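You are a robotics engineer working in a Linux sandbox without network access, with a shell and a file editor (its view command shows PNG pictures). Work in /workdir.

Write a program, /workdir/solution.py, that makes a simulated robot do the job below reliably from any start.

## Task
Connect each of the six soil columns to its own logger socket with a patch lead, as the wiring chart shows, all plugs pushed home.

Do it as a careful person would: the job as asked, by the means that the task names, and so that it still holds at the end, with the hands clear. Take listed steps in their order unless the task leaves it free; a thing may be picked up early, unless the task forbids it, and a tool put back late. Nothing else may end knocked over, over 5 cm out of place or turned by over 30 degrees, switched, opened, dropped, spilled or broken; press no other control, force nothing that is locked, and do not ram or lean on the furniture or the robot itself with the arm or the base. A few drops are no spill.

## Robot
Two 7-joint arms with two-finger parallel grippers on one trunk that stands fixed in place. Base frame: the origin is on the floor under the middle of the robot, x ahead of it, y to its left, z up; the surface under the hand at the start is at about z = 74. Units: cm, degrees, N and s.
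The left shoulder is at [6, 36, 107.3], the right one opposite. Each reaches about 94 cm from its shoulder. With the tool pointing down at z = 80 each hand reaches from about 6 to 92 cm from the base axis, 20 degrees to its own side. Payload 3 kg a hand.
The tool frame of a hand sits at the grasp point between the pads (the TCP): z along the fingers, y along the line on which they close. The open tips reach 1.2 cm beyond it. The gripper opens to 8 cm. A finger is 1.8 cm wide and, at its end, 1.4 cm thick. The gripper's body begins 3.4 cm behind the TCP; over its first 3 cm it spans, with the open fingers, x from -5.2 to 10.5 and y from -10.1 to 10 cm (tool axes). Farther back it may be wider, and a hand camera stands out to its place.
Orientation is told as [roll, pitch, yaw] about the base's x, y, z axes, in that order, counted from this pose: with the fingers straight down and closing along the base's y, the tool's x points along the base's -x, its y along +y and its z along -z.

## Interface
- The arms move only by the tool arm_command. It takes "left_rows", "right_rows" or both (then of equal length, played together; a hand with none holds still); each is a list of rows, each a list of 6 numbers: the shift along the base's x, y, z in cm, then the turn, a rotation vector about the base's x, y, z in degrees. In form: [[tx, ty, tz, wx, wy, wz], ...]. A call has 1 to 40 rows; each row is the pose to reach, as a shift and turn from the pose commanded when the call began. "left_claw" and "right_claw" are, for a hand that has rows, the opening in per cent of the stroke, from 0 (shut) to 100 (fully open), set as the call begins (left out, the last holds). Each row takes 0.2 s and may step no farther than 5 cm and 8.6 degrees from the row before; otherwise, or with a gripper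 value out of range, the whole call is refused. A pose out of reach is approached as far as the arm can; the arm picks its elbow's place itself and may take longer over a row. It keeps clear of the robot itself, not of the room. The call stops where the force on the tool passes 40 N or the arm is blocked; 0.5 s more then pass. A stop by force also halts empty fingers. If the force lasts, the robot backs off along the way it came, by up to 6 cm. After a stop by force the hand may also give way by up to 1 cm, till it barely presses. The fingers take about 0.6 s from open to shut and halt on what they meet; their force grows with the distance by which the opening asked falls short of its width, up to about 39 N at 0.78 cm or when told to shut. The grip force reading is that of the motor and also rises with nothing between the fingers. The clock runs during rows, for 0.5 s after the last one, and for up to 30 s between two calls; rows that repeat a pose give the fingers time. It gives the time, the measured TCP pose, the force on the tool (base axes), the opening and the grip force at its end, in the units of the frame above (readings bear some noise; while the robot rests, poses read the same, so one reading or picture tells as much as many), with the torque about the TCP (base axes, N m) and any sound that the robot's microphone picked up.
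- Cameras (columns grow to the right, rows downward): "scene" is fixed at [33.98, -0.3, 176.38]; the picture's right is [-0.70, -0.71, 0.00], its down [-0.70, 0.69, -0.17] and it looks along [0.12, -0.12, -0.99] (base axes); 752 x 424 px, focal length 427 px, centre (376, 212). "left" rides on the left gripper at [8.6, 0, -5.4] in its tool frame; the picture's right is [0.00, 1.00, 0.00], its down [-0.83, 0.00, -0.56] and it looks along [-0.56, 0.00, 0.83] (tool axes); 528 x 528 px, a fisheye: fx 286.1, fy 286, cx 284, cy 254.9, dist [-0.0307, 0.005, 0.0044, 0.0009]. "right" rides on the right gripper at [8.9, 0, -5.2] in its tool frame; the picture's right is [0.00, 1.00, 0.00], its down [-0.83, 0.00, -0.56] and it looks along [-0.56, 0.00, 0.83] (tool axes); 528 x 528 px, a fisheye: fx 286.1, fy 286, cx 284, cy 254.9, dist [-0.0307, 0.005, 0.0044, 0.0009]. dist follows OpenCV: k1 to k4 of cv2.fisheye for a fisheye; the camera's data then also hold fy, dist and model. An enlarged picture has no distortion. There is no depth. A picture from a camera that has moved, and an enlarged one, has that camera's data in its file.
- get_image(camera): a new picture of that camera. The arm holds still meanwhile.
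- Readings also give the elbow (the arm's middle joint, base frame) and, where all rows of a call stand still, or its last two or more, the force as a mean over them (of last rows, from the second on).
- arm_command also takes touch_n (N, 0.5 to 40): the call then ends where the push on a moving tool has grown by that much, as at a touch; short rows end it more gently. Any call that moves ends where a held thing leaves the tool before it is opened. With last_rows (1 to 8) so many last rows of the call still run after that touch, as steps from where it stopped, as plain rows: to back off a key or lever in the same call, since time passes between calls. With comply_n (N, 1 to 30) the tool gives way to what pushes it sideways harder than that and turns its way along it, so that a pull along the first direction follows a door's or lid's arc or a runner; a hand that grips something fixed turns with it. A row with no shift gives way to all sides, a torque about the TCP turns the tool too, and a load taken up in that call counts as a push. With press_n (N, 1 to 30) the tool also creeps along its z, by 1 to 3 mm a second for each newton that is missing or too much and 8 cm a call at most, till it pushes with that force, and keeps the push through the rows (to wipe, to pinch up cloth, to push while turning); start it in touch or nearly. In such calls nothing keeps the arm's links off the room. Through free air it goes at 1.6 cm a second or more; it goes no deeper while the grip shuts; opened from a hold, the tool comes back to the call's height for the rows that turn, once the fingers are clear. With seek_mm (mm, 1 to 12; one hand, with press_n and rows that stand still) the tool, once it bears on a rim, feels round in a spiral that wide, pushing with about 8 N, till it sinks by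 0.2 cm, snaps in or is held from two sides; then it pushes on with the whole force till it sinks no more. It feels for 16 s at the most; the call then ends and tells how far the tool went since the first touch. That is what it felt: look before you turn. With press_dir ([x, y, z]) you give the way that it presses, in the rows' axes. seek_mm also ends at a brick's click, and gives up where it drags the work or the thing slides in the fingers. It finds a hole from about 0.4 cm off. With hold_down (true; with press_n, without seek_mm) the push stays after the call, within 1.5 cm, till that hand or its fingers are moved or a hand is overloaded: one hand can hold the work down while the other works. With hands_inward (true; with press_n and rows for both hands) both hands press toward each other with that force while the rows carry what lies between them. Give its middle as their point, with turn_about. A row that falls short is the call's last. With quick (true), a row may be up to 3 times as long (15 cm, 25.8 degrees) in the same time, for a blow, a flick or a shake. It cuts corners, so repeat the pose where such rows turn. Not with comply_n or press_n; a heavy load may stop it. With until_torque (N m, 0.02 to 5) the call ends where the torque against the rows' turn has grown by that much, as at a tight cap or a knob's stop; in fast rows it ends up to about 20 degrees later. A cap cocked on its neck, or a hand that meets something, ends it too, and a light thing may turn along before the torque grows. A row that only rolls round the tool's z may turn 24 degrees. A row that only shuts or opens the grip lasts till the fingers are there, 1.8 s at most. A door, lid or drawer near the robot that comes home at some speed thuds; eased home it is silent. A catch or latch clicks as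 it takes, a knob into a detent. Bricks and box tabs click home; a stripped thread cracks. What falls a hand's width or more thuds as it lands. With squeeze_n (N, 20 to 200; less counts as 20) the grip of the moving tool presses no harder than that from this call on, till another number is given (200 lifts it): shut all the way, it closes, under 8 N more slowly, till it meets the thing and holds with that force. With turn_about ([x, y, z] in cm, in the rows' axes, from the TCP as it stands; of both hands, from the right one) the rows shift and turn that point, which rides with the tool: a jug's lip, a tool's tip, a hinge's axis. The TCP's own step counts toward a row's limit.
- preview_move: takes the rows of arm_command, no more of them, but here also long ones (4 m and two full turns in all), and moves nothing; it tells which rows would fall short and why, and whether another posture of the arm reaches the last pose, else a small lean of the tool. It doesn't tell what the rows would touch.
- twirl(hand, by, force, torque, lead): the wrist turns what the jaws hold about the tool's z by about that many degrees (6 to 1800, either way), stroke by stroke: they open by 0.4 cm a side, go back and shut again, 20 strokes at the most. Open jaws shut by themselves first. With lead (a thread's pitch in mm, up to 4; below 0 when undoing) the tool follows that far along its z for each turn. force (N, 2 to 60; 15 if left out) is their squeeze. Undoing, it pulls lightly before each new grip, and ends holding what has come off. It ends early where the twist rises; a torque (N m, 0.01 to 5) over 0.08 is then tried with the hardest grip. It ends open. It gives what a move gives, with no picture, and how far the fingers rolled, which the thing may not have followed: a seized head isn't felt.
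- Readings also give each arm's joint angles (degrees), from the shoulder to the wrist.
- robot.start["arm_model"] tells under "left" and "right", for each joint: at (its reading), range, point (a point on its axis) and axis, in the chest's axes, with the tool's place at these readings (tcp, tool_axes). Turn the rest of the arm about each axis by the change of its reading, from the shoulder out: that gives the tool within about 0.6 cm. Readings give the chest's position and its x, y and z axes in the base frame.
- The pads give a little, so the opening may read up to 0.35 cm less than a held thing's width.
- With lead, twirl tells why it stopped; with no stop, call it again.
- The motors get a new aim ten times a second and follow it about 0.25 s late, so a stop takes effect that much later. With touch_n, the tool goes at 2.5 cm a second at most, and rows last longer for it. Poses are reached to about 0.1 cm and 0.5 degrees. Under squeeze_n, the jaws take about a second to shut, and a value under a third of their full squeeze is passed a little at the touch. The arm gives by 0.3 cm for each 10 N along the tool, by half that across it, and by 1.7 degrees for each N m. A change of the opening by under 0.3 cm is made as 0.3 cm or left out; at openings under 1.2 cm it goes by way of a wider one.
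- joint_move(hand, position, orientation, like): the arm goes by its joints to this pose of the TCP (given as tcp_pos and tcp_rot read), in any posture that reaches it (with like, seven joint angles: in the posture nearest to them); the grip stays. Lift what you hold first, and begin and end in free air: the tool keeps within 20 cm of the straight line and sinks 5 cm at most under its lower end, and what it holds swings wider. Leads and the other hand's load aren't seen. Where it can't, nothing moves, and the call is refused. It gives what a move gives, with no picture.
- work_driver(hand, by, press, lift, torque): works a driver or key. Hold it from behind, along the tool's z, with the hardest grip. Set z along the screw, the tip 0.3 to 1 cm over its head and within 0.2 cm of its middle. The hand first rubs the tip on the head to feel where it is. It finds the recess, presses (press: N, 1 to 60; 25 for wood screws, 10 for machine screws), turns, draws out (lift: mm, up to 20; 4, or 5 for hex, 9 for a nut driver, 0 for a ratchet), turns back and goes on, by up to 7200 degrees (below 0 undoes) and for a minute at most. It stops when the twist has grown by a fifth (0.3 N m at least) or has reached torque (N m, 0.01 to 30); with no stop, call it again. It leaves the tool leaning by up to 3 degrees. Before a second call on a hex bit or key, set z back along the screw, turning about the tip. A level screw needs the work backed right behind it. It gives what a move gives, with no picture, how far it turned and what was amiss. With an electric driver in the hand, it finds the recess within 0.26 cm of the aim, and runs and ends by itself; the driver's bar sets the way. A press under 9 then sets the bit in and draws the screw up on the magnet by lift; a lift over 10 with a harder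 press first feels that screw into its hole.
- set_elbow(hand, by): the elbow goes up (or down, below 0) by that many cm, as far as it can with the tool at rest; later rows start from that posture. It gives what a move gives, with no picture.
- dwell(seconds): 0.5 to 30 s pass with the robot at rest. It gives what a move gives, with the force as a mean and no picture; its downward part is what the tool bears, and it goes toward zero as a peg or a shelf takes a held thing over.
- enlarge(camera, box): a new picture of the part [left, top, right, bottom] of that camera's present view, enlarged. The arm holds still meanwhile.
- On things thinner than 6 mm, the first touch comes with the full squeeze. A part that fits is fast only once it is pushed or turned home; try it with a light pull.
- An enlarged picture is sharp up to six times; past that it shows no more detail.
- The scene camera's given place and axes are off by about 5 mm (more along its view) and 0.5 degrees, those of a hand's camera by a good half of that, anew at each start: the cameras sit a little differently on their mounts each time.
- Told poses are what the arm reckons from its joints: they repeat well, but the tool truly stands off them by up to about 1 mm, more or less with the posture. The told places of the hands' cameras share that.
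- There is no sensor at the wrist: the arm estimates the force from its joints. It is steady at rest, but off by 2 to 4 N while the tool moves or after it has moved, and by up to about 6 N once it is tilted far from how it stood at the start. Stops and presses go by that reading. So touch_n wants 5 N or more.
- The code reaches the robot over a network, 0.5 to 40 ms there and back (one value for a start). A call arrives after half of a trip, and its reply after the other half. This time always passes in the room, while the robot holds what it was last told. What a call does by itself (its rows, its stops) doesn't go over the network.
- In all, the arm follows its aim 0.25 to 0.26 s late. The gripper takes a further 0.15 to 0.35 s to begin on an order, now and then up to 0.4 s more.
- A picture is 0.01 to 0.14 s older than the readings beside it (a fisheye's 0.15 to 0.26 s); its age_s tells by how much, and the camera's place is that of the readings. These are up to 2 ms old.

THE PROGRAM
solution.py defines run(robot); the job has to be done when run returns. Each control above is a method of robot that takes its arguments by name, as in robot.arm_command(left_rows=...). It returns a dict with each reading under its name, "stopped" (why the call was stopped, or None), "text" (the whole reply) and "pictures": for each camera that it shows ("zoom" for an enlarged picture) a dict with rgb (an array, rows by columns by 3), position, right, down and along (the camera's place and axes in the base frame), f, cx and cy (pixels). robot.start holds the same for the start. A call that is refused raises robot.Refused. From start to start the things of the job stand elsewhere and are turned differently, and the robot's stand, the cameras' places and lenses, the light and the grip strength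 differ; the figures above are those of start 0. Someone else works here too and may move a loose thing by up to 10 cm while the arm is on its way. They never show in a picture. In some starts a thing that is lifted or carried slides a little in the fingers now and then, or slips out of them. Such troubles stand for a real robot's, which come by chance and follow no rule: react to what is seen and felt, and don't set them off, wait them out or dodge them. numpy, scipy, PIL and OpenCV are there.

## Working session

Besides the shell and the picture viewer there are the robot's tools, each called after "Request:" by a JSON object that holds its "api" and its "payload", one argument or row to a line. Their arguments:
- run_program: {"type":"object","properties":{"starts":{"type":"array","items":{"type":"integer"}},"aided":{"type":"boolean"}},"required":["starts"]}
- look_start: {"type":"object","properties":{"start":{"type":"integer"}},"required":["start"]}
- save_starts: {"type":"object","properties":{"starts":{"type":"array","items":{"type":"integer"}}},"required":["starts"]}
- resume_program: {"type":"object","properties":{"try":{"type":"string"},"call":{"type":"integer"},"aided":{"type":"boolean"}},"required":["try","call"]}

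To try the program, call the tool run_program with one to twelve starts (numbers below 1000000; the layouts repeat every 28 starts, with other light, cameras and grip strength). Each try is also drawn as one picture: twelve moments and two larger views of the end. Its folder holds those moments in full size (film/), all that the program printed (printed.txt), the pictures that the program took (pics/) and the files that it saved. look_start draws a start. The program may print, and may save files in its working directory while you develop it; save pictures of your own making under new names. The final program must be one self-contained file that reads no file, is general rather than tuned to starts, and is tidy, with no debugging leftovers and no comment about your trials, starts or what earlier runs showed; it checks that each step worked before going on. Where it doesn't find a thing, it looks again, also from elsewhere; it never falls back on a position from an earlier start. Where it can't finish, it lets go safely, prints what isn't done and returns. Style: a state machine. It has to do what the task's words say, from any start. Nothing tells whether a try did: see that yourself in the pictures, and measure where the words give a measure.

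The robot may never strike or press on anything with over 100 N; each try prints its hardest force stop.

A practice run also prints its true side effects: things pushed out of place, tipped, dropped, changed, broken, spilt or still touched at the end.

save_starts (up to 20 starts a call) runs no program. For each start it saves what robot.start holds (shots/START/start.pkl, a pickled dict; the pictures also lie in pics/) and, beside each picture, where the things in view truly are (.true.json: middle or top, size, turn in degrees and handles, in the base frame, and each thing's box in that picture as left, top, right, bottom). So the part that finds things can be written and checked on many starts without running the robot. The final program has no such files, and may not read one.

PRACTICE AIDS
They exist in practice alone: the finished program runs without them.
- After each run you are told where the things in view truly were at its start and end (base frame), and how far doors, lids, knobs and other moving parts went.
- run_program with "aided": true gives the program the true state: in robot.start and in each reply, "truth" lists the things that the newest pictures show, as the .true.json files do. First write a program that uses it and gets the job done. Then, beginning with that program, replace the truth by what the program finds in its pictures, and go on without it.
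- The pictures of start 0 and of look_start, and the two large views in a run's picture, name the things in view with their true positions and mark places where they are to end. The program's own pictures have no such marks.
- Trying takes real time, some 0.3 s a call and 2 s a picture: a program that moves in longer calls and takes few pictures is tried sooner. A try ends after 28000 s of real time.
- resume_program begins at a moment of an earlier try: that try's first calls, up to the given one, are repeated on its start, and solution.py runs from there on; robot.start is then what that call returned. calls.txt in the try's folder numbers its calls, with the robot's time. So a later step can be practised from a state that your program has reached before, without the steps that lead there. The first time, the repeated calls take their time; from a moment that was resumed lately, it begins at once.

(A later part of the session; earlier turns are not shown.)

View /workdir/runs/032_start153/film.png

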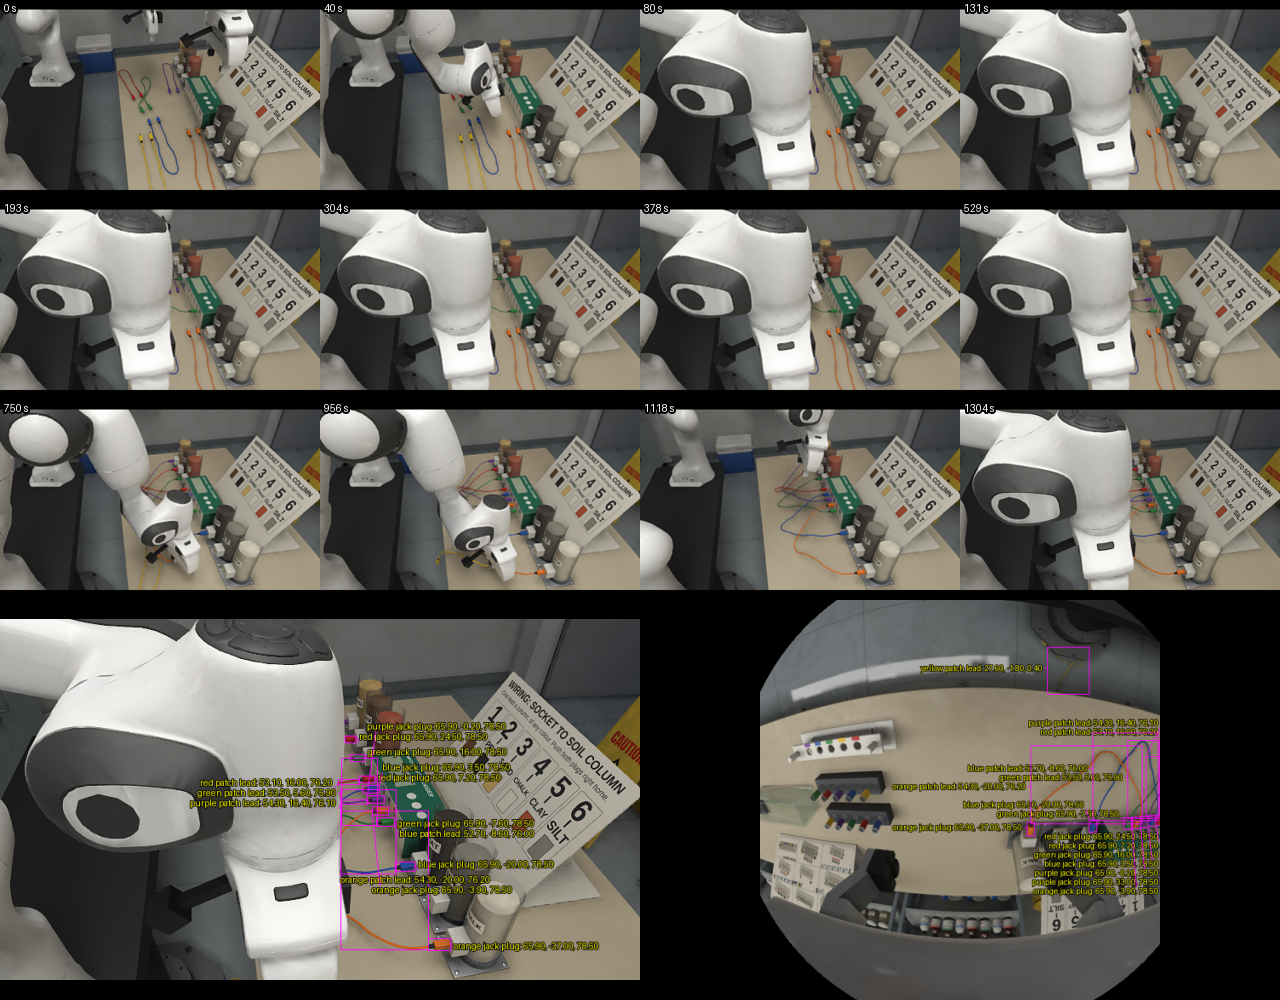

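```bash
cd /workdir && sed -n 520,1010p solution.py
```

```text
    """The swatch for each soil, the worst colour misfit and the margin over the next best pairing."""
    def features(colours):
        logs = np.log(np.asarray(colours) + 0.03)
        logs -= logs.mean(axis=0)
        return logs - 0.6 * logs.mean(axis=1, keepdims=True)

    cost = np.sum((features(soils)[:, None] - features(swatches)[None]) ** 2, axis=2)
    order = linear_sum_assignment(cost)[1]
    margin = min(cost[a, order[b]] + cost[b, order[a]] - cost[a, order[a]] - cost[b, order[b]]
                 for a in range(6) for b in range(a))
    return tuple(map(int, order)), float(cost[range(6), order].max()), float(margin)


def lead_masks(relative, blur):
    """For each lead, the pixels of its colour in an image given relative to the bench's colour.

    Tints between the bench's beige and plain grey count as no colour; glare and blur only add those.
    A blurred edge, up to blur pixels wide, is cut at half its height.
    """
    hue, saturation, value = cv2.split(cv2.cvtColor(relative.astype(np.float32), cv2.COLOR_RGB2HSV))
    tint = saturation * np.exp(1j * np.radians(hue))
    vividness = np.abs(tint - GREY_TINT * np.clip((tint / GREY_TINT).real, -0.3, 1.3))
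    gaps = np.abs(wrap(np.angle(tint - GREY_TINT / 2, deg=True)[..., None] - np.array(list(LEAD_HUES.values()))))
    chroma = (vividness * value).astype(np.float32)
    least = np.maximum(0.05, 0.45 * cv2.dilate(chroma, np.ones((2 * blur + 1,) * 2)))
    coloured = (vividness > 0.13) & (chroma > least) & (gaps.min(axis=-1) < 35.0)
    return {colour: coloured & (gaps.argmin(axis=-1) == k) for k, colour in enumerate(LEAD_HUES)}


def wide_patches(mask, width):
    """The parts of a mask that are at least that many pixels wide, with their surroundings."""
    disc = cv2.getStructuringElement(cv2.MORPH_ELLIPSE, (width, width))
    return cv2.dilate(cv2.erode(mask.astype(np.uint8), disc), disc, iterations=2) > 0


def snagged_finger(hand, held=None):
    """The side, along the tool's y, of a finger that has a cable on the ledge over its pad; or 0."""
    view = hand.look()
    relative = cv2.GaussianBlur(view.rgb, (0, 0), 1.0) / hand.white
    for side in (-1, 1):
        ledge = grid(hand.xyz + hand.axes @ [0.0, side * hand.gap / 2, -0.6], hand.axes[:, 0], (-0.6, 0.6),
                     side * hand.axes[:, 1], (0.15, 1.3), 0.05)
        masks = lead_masks(sample(relative, view.project(ledge)), 0)
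        if any(mask.mean() > 0.12 for colour, mask in masks.items() if colour != held):
            return side
    return 0


class BenchMap:
    """A picture laid flat on the bench in front of the rig, sorted into leads and bare bench."""

    def __init__(self, view, rig, white, u_span, v_span, cell, height=BODY_HALF_WIDTH):
        self.view, self.rig, self.cell = view, rig, cell
        self.corner = np.array([u_span[0], v_span[0]])
        self.points = grid(rig.point(0, 0, height), rig.inward, u_span, rig.leftward, v_span, cell)
        relative = cv2.GaussianBlur(view.colours(self.points), (0, 0), 0.04 / cell) / white
        value = relative.max(axis=2)
        self.seen = ndimage.binary_erosion(value > 0.02, iterations=2, border_value=1)
        small = cv2.resize(value, None, fx=cell / 0.4, fy=cell / 0.4, interpolation=cv2.INTER_AREA)
        level = cv2.resize(ndimage.median_filter(small, 13), value.shape[::-1])
        self.leads = {colour: mask & self.seen & ~wide_patches(mask, int(2.8 / cell))
                      for colour, mask in lead_masks(relative, round(0.3 / cell)).items()}
        self.coloured = np.any(list(self.leads.values()), axis=0)
        self.dark = self.seen & (value < 0.4 * level) & (value - relative.min(axis=2) < 0.12)
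        self.coloured &= ~self.dark
        self.bodies = ndimage.binary_opening(self.coloured, np.ones((round(0.8 / cell),) * 2))

    def in_line(self, points, z):
        """The places at this height that show where these points do."""
        camera = self.view.position
        return camera + (z - camera[2]) / (points[..., 2:] - camera[2]) * (points - camera)

    def cell_of(self, points):
        """Map positions (column, row) at which the camera shows these points."""
        places = self.rig.local(self.in_line(points, self.points[0, 0, 2]))[..., :2]
        return ((places - self.corner) / self.cell)[..., ::-1]

    def stamp(self, image, points, value, origin=0.0):
        """Fill the outline of a convex thing as it shows in the map."""
        corners = np.round((self.cell_of(points) - origin) * 16).astype(np.int32)
        cv2.fillConvexPoly(image, cv2.convexHull(corners), value, shift=4)

    def plugs(self, colour, least_score=0.33, pitches=(0.0,)):
        """The plugs of this colour that lie in the map, best match first."""
        own = self.leads[colour] & ~self.dark
        depth = ndimage.distance_transform_edt(cv2.morphologyEx(own.astype(np.uint8), cv2.MORPH_CLOSE, np.ones((3, 3))))
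        hidden = ndimage.binary_dilation(self.others(colour), iterations=round(0.15 / self.cell)) & ~own
        found = []
        for _ in range(8):
            index = np.unravel_index(np.argmax(depth), depth.shape)
            if depth[index] * self.cell < 0.33:
                break
            depth[np.linalg.norm(self.points - self.points[index], axis=2) < 1.6] = 0.0
            found.append(self.match_plug(own, hidden, index, pitches))
        best = []
        for plug in sorted(found, key=lambda plug: -plug.score):
            if plug.score > least_score and all(np.linalg.norm(plug.xyz - other.xyz) > 1.1 for other in best):
                best.append(plug)
        return best

    def match_plug(self, own, hidden, index, pitches):
        """The best fit of a plug's body and dark boot near a cell. Other leads may hide parts of it, and
        a cable that is held up may tip it onto its nose."""
        half, slack = int(2.9 / self.cell), int(1.3 / self.cell)
        size = half + slack
        layers = [np.where(own, 1.0, np.where(hidden, 0.5, -1.0)),
                  np.where(self.dark, 1.0, np.where(hidden, 0.4, -0.5)),
                  own * 1.0]
        layers = [np.pad(layer, size)[index[0]:index[0] + 2 * size + 1, index[1]:index[1] + 2 * size + 1]
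                  .astype(np.float32) for layer in layers]
        middle, origin = self.points[index], np.array(index[::-1]) - half

        def trial(yaw, pitch):
            slope = abs(np.sin(np.radians(pitch)))
            z = middle[2] + max(BODY_HALF_LENGTH * slope, (BODY_HALF_LENGTH + PIN_LENGTH) * slope - 0.45)
            centre, axis = self.in_line(middle, z), direction(yaw, pitch)
            body, boot, core, halo = np.zeros((4, 2 * half + 1, 2 * half + 1), np.float32)
            self.stamp(halo, box_corners(centre, axis, (-1.7, 1.8), 1.05, 0.6), 1.0, origin)
            self.stamp(body, box_corners(centre, axis, (-1.25, 1.25), 0.58 - self.cell / 2, 0.58 - self.cell),
                       1.0, origin)
            self.stamp(boot, boot_outline(centre, axis), 1.0, origin)
            self.stamp(core, box_corners(centre, axis, (-2.1, -1.35), 0.22, 0.22), 1.0, origin)
            if (centre - self.view.position) @ axis < BODY_HALF_LENGTH:
                boot, core = core, core * (1 - body)
            body, halo = body * (1 - boot), halo * (1 - body) * (1 - boot)
            scores = sum(weight * cv2.matchTemplate(layer, kernel, cv2.TM_CCORR) / max(kernel.sum(), 1.0)
                         for weight, layer, kernel in zip((0.75, 0.25, -0.5), layers, (body, core, halo)))
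            row, column = np.unravel_index(np.argmax(scores), scores.shape)
            shift = ((row - slack) * self.rig.inward + (column - slack) * self.rig.leftward) * self.cell
            score = float(scores[row, column]) - 0.003 * abs(pitch)
            return Plug(self.in_line(middle + shift, z), wrap(yaw), score, pitch)

        def best_of(yaws, pitches):
            return max((trial(yaw, pitch) for yaw, pitch in product(yaws, pitches)), key=lambda plug: plug.score)

        best = best_of(np.arange(0.0, 360.0, 10.0), pitches[::2])
        best = best_of(best.yaw + np.arange(-8.0, 8.1, 4.0), pitches)
        return best_of(best.yaw + np.arange(-3.0, 3.1, 1.0), [best.pitch])

    def patch(self, middle, yaw, along, half_width, half_height=0.0):
        """The cells in which a box shows."""
        image = np.zeros(self.seen.shape, np.uint8)
        self.stamp(image, box_corners(middle, heading(yaw), along, half_width, half_height), 1)
        return image > 0

    def area(self, mask):
        return np.count_nonzero(mask) * self.cell ** 2

    def middle(self, colour):
        return np.median(self.points[self.leads[colour]], axis=0)

    def others(self, colour):
        """The cells that show other leads, less thin fringes of mixed colour."""
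        kernel = np.ones((round(0.25 / self.cell),) * 2)
        return ndimage.binary_opening(self.coloured & ~self.leads[colour], kernel)

    def clearance(self, mask, places):
        """Distance from places (u + iv) to the nearest cell of a mask or the end of the map."""
        distances = ndimage.distance_transform_edt(np.pad(self.seen & ~mask, 1)) * self.cell
        cells = (places - complex(*self.corner)) / self.cell
        return ndimage.map_coordinates(distances, [cells.real + 1.0, cells.imag + 1.0], order=1)

    def trace(self, colour, plug):
        """Follow a lead's cable from one of its plugs, also under other leads, as far as it shows.

        Each spot gives the heading back toward the plug and the length from the plug's middle.
        """
        own = self.leads[colour] & ~self.dark
        depth = ndimage.distance_transform_edt(own) * self.cell
        hidden = self.coloured | self.dark
        support = np.where(own, np.minimum(1.3 + 3.0 * depth, 1.9), 0.8 * hidden).astype(np.float32)
        first, step, turns = BODY_HALF_LENGTH + BOOT_LENGTH, 0.6, np.radians(np.arange(-21.0, 21.1, 7.0))
        column, row = self.cell_of(plug.xyz - first * heading(plug.yaw))
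        ways = -np.exp(1j * np.radians(plug.yaw - self.rig.yaw + np.repeat([-15.0, 0.0, 15.0], 5)))
        paths = (row + 1j * column + 1j * ways * np.tile(np.linspace(-0.4, 0.4, 5), 3) / self.cell)[:, None]
        scores, best_score, best = np.zeros(len(ways)), 1.0, None
        for _ in range(round((LEAD_LENGTH - 2.0 * first) / step)):
            ways = np.outer(ways, np.exp(1j * turns))
            ends = paths[:, -1:] + ways * step / self.cell
            fresh = np.all(np.abs(ends[..., None] - paths[:, None, :-3]) > 0.38 / self.cell, axis=2)
            gains = sample(support, np.stack([ends.imag, ends.real], axis=-1))
            scores = scores[:, None] + np.where(fresh, gains, np.minimum(gains, 0.6)) - 0.9 - 2.5 * turns ** 2
            ways, ends, scores = ways.ravel(), ends.ravel(), scores.ravel()
            order = np.argsort(-scores)
            states = np.round(ends * self.cell / 0.15) + 1e4 * np.round(np.angle(ways) / 0.15)
            keep = order[np.sort(np.unique(states[order], return_index=True)[1])[:300]]
            paths, ways, scores = np.column_stack([paths[keep // len(turns)], ends[keep]]), ways[keep], scores[keep]
            if scores[0] > best_score:
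                best_score, best = scores[0], paths[0]
        if best is None:
            return []
        offsets = np.outer(best.real, self.rig.inward) + np.outer(best.imag, self.rig.leftward)
        points = self.points[0, 0] + self.cell * offsets
        tangents = ndimage.gaussian_filter1d(points, 1.0, axis=0, order=1, mode="nearest")
        return [Spot(points[k], bearing(-tangents[k]), first + step * k) for k in range(len(points))]

    def course(self, colour, plugs, length, thickness=1):
        """The cells along which a lead runs for that length from these plugs."""
        image = np.zeros(self.seen.shape, np.uint8)
        for plug in plugs:
            line = [plug.xyz] + [spot.xyz for spot in self.trace(colour, plug) if spot.length < length]
            cv2.polylines(image, [np.round(self.cell_of(np.array(line))).astype(np.int32)], False, 1, thickness)
        return image > 0

    def crossings(self, colour, plugs):
        """For each lead, the places (rig frame) where it lies over the legs that run from these plugs."""
        legs = self.course(colour, plugs, LEAD_LENGTH / 2)
        return {other: self.rig.local(self.points[self.solid(mask) & legs]) for other, mask in self.leads.items()}

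    def solid(self, mask):
        """A mask less its specks, which are mixed colours where two other leads cross."""
        labels = ndimage.label(mask, np.ones((3, 3)))[0]
        return mask & (np.bincount(labels.ravel())[labels] * self.cell ** 2 > 0.5)

    def clutter(self, colour, spots):
        """For each spot of a cable, the offsets of the nearby cells that show anything but this stretch of it."""
        shown = self.coloured | self.dark
        things, foreign = self.points[shown], self.others(colour)[shown]
        tree, line = cKDTree(things), np.array([spot.xyz for spot in spots])
        for k, spot in enumerate(spots):
            near = tree.query_ball_point(spot.xyz, 3.4)
            distances = np.linalg.norm(things[near][:, None] - line, axis=2)
            aside = np.abs(np.arange(len(line)) - k)
            other_strand = np.any((distances < 0.4) & (aside > 12), axis=1)
            yield things[near][foreign[near] | other_strand | (distances[:, aside < 5].min(axis=1) > 0.55)] - spot.xyz


def cross_axes(axis):
    """The level and the upward direction at right angles to an axis."""
    side = np.cross(UP, axis) / np.linalg.norm(axis[:2])
    return side, np.cross(axis, side)


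def box_corners(middle, axis, along, half_width, half_height):
    side, top = cross_axes(axis)
    return np.array([middle + a * axis + b * side + c * top
                     for c in (-half_height, half_height) for a in along for b in (-half_width, half_width)])


def ring(middle, axis, radius):
    side, top = cross_axes(axis)
    turns = np.radians(np.arange(0, 360, 30))[:, None]
    return middle + radius * (np.cos(turns) * side + np.sin(turns) * top)


def boot_outline(middle, axis):
    return np.vstack([ring(middle - BODY_HALF_LENGTH * axis, axis, 0.42),
                      ring(middle - (BODY_HALF_LENGTH + BOOT_LENGTH) * axis, axis, 0.28)])


def fit_plug(view, white, colour, middle, yaw):
    """Shift along, rise and pitch of a plug seen from behind, against its expected middle, and the match."""
    halved = cv2.resize(view.rgb, None, fx=0.5, fy=0.5, interpolation=cv2.INTER_AREA)
    relative = cv2.GaussianBlur(halved, (0, 0), 1.0) / white
    own, brightness, side = lead_masks(relative, 0)[colour], relative.max(axis=2), heading(yaw + 90.0)
    slack = np.array([0.8, 0.9, 30.0])
    marks = middle + np.outer([-1.3, -0.9, -0.6, 0.6, 0.9, 1.3], side)
    bounds = np.sort(view.project(marks)[:, 0] / 2).astype(int).clip(0)
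    left, _, within, _, right = (own[:, first:last].sum(axis=1, keepdims=True)
                                 for first, last in zip(bounds, bounds[1:]))
    edged = (within >= 3) & (left + right < 3)  # glare whitens the top face but not its edges
    edged[:max(int(view.project(middle - BODY_HALF_LENGTH * heading(yaw) - 0.1 * UP)[1] / 2), 0)] = False
    on_top = np.where(edged | own, 0.7, -0.7)
    on_body = np.where(own, 1.0, np.where(brightness < 0.2, 0.0, -1.0))
    on_boot = np.where(~own & (brightness < 0.45), 2.0, -2.0)

    def match(params):
        centre, axis = middle + params[0] * heading(yaw) + params[1] * UP, direction(yaw, params[2])
        body = box_corners(centre, axis, (-1.25, 1.25), 0.57, 0.57)
        tail = centre - (BODY_HALF_LENGTH + BOOT_LENGTH) * axis
        cable = np.vstack([ring(tail, axis, 0.2), ring(tail - 2.0 * axis, axis, 0.2)])
        parts = ((body[4:], on_top), (body[[0, 1, 4, 5]], on_body), (boot_outline(centre, axis), on_boot),
                 (cable, 0.3 * on_body))
        drawn = np.zeros(own.shape, np.uint8)
        for label, (points, _) in enumerate(parts, 1):
            corners = np.round((view.project(points) - 0.5) * 8).astype(np.int32)
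            cv2.fillConvexPoly(drawn, cv2.convexHull(corners), label, shift=4)
        total = sum(gain[drawn == label].sum() for label, (_, gain) in enumerate(parts, 1))
        return total, np.count_nonzero(drawn) + 1.0

    def merit(params):
        return match(params)[0] / nominal_area - 0.03 * np.sum((params / slack) ** 2)

    nominal_area = match(np.zeros(3))[1]
    trials = np.stack(np.meshgrid([0.0], np.linspace(-1, 1, 13), np.linspace(-1, 1, 11)), axis=-1).reshape(-1, 3)
    best = max(trials * slack, key=merit)
    for size in (0.25, 0.1):
        simplex = best + np.vstack([np.zeros(3), np.diag(slack) * size])
        best = minimize(lambda params: -merit(params), best, method="Nelder-Mead",
                        options={"initial_simplex": simplex, "maxfev": 120}).x
    gain, area = match(best)
    return best, gain / area


def grip_pose(plug, lift=0.15):
    """The hand's pose that takes a plug with the fingertips that far over its underside."""
    axis, rise = direction(plug.yaw, plug.pitch), tip_drop(GRIP_TILT) + lift - BODY_HALF_WIDTH
    tilt = GRIP_TILT + min(plug.pitch + 9.0, 0.0)
    return Pose(plug.xyz - GRIP_BACK * axis + rise * cross_axes(axis)[1], plug.yaw, tilt)


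def cable_pose(spot, yaw, tilt):
    """The hand's pose that takes a cable with the fingertips on the bench."""
    return Pose(np.r_[spot.xyz[:2], BENCH_Z + tip_drop(tilt)], yaw, tilt)


def total_score(plugs):
    return sum(plug.score for plug in plugs)


def cable_gap(skew):
    """The opening that fits over a cable which runs at this angle to the fingers' faces."""
    return 1.4 + 2.0 * FINGER_HALF_WIDTH * np.tan(np.radians(abs(skew)))


def lie_side_by_side(first, second):
    along, across = (abs((second.xyz - first.xyz) @ heading(first.yaw + turn)) for turn in (0.0, 90.0))
    return along < 2.0 and across < 2.6


def finger_room(bench, plug, aside):
    """The cells that the open fingers sweep beside a plug, with the hand that far to its left."""
    middle = plug.xyz + aside * heading(plug.yaw + 90.0) - 0.3 * UP
    return (bench.patch(middle, plug.yaw, (-1.7, 0.5), OPEN_GAP / 2 + FINGER_THICKNESS + 0.1)
            & ~bench.patch(plug.xyz, plug.yaw, (-2.4, 1.6), 0.8, 0.6))


def best_aside(bench, plug):
    """How far to a plug's left the hand goes down so that the fingers keep off other things."""
    def trouble(aside):
        room = finger_room(bench, plug, aside)
        return 4.0 * bench.area(room & bench.bodies) + bench.area(room & bench.coloured) + 0.2 * abs(aside)

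    return min((0.0, -0.35, 0.35), key=trouble)


def lies_alone(bench, plug):
    """Whether nothing else can get between the fingers with this plug, not even the pin of another."""
    around = bench.patch(plug.xyz, plug.yaw, (-3.2, 1.8), 2.6) & ~bench.patch(plug.xyz, plug.yaw, (-4.0, 1.8), 1.0, 0.8)
    return bench.area(around & bench.coloured) < 0.1


def is_covered(bench, strands, plug):
    """Whether one of these strands lies over the plug's rear, or some other plug lies where a finger has to go."""
    over = strands & bench.patch(plug.xyz, plug.yaw, (-1.4, 0.5), 0.4, 0.3)
    return bench.area(over) > 0.2 or bench.area(bench.bodies & finger_room(bench, plug, best_aside(bench, plug))) > 0.3


class Job:
    """The state machine: each state does one step and returns the next state, or None at the end."""

    MAX_STEPS, MAX_TURNS, MAX_SETBACKS_PER_TURN, MAX_RESEATS = 400, 3, 6, 3

    def __init__(self, robot):
        self.robot = robot
        self.hands = [Hand(robot, name) for name in SIDE]
        self.hand = self.hands[0]
        self.rig = None
        self.chart = {}  # column's socket -> logger socket
        self.wiring = {}  # lead's colour -> its two sockets, in working order
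        self.plugged = {}  # socket -> colour of the plug that sits in it
        self.proud = {}  # socket -> how far its plug stands short of home
        self.home_marks = {}  # socket -> the hand that saw its plug home, and where
        self.reseats = Counter()
        self.lost_turns = Counter()  # lead's colour -> how often it was put off
        self.last_seen = {}  # lead's colour -> where along the bench it lay
        self.colour = self.socket = self.plug = self.bench = None
        self.loose = []  # the present lead's plugs that lie on the bench
        self.strands = None  # the cells of the map that show cables which may lie over them
        self.snapped = set()  # the sockets whose plugs were heard to snap in
        self.seated = False
        self.misses = Counter()  # hand -> its failed picks since the plug was last moved
        self.bad_spots = []
        self.setbacks = self.hauls = 0

    def run(self):
        state = self.calibrate
        for _ in range(self.MAX_STEPS):
            try:
                state = state()
            except (Setback, self.robot.Refused) as trouble:
                print(f"Setback: {trouble}")
                state = self.recover if self.wiring else None
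            if state is None:
                break
        self.finish()

    # Getting to know the rig

    def calibrate(self):
        for hand in self.hands:
            for shift in ([0, 0, 0], [-12, 0, 3], [0, 10 * hand.side, 0], [-8, 0, -8]):
                hand.move(hand.shifted(shift), gap=FULL_GAP)
                error, share = measure_mount(hand)
                if share > 0.55:
                    hand.mount_error = error
                    break
        return self.find_rig

    def find_rig(self):
        for ahead, aside in ((None, None), (58.0, 20.0), (66.0, 32.0), (48.0, 20.0)):
            for hand in self.hands if ahead else ():
                hand.travel(Pose(np.array([ahead, aside * hand.side, 110.0]), 0.0, 0.0))
            glimpse = find_logger([hand.look() for hand in self.hands])
            if glimpse:
                self.rig = find_logger([self.view_from(hand, glimpse.pose(-5.0, 10.0 * hand.side, 31.0, tilt=15.0))
                                        for hand in self.hands[::-1]]) or glimpse
                return self.measure_rig
        raise Setback("the logger is not to be seen")

    def measure_rig(self):
        for u, w, places in ((-11.0, 10.0, (6.0, 24.0)),
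                             (-9.0, 8.0, (3.0, 15.0, 28.0)),
                             (-13.0, 12.0, (9.0, 20.0, 31.0))):
            views = [self.view_from(hand, self.rig.pose(u, v * hand.side, w, tilt=15.0))
                     for hand in self.hands for v in places]
            rig = fit_rig(views, self.rig)
            if rig:
                self.rig = rig
                return self.read_chart
        raise Setback("the sockets are not to be seen")

    def read_chart(self):
        """Match each column's soil to a swatch on the chart, until two clear readings agree."""
        readings = Counter()
        for u, v, w in ((-4.0, 12.0, 31.0), (-3.0, 18.0, 34.0), (-5.0, 8.0, 28.0), (-2.0, 14.0, 36.0)):
            views = {hand.side: self.view_from(hand, self.rig.pose(u, v * hand.side, w, tilt=15.0))
                     for hand in self.hands[::-1]}
            soils = [soil_colour(views[np.sign(SOCKET_V[index])], self.rig, index) for index in COLUMN_SOCKETS]
            for view in views.values():
                order, misfit, margin = match_soils(soils, read_swatches(view, self.rig))
                if misfit < 0.16 and margin > 0.08:
                    readings[order] += 1
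            for order, count in readings.most_common(1):
                if count >= 2:
                    self.chart = dict(zip(COLUMN_SOCKETS, order))
                    return self.plan_wiring
        raise Setback("the wiring chart cannot be read")

    def plan_wiring(self):
        """Give each lead a column on its own side of the bench, and put the work in order.

        A connected lead bows out over the bench, so the side whose plugs reach into the middle goes first,
        and the shortest connection, which bows out farthest, goes last. The column's end comes before
        the logger's: the lead then swings about its bend and its other plug stays put.
        """
        maps, plugs = {}, {colour: [] for colour in LEAD_HUES}
        for v in (16.0, 30.0, 5.0):
            for hand in self.hands:
                bench = self.overview(v * hand.side, hand)
                for colour in LEAD_HUES:
                    found = bench.plugs(colour)[:2]
                    if total_score(found) > total_score(plugs[colour]):
                        maps[colour], plugs[colour] = bench, found
            if all(total_score(found) > 1.0 for found in plugs.values()):
                break
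        for colour in LEAD_HUES:
            self.last_seen[colour] = self.rig.local(maps[colour].middle(colour))[1] if colour in maps else 0.0
        leads = sorted(LEAD_HUES, key=self.last_seen.get)
        sides = {1: leads[3:], -1: leads[:3]}
        for side in sorted(sides, key=lambda side: min((side * self.rig.flat(plug.xyz).imag for colour in sides[side]
                                                        for plug in plugs[colour]), default=0.0)):
            inner, middle, outer = sorted((index for index in COLUMN_SOCKETS if SOCKET_V[index] * side > 0),
                                          key=lambda index: side * SOCKET_V[index])
            for colour, column in zip(self.order_leads(sides[side], maps, plugs, inner), (inner, outer, middle)):
                self.wiring[colour] = column, self.chart[column]
        self.last_seen = {colour: 0.7 * v for colour, v in self.last_seen.items()}
        return self.choose_lead

    def order_leads(self, colours, maps, plugs, first_socket):
        """From the rig outward, and upper leads before those under them. A lead that has to be moved off
        the rig waits, if it can, until the next one has made room for it."""
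        seen = [colour for colour in colours if colour in maps]
        queue = sorted(seen, key=lambda colour: -max(self.rig.flat(plug.xyz).real for plug in plugs[colour]))
        if queue and self.hugs_rig(plugs[queue[0]]):
            spots = maps[queue[0]].trace(queue[0], plugs[queue[0]][0])
            grips = [cable_pose(spot, self.rig.yaw, 18.0) for spot in spots if abs(spot.length - LEAD_LENGTH / 2) < 1.0]
            if any(hand_clearance(self.rig, grip, [first_socket]) > 0.7 for grip in grips):
                queue[:2] = queue[1::-1]
        cover = {colour: maps[colour].crossings(colour, plugs[colour]) for colour in queue}
        order = []
        while queue:
            order.append(min(queue, key=lambda colour: any(len(cover[colour][other]) > len(cover[other][colour]) + 2
                                                           for other in queue)))
            queue.remove(order[-1])
        return order + [colour for colour in colours if colour not in maps]

    # Connecting a lead

    def choose_lead(self):
        if any(hand.heard_pop for hand in self.hands):
```

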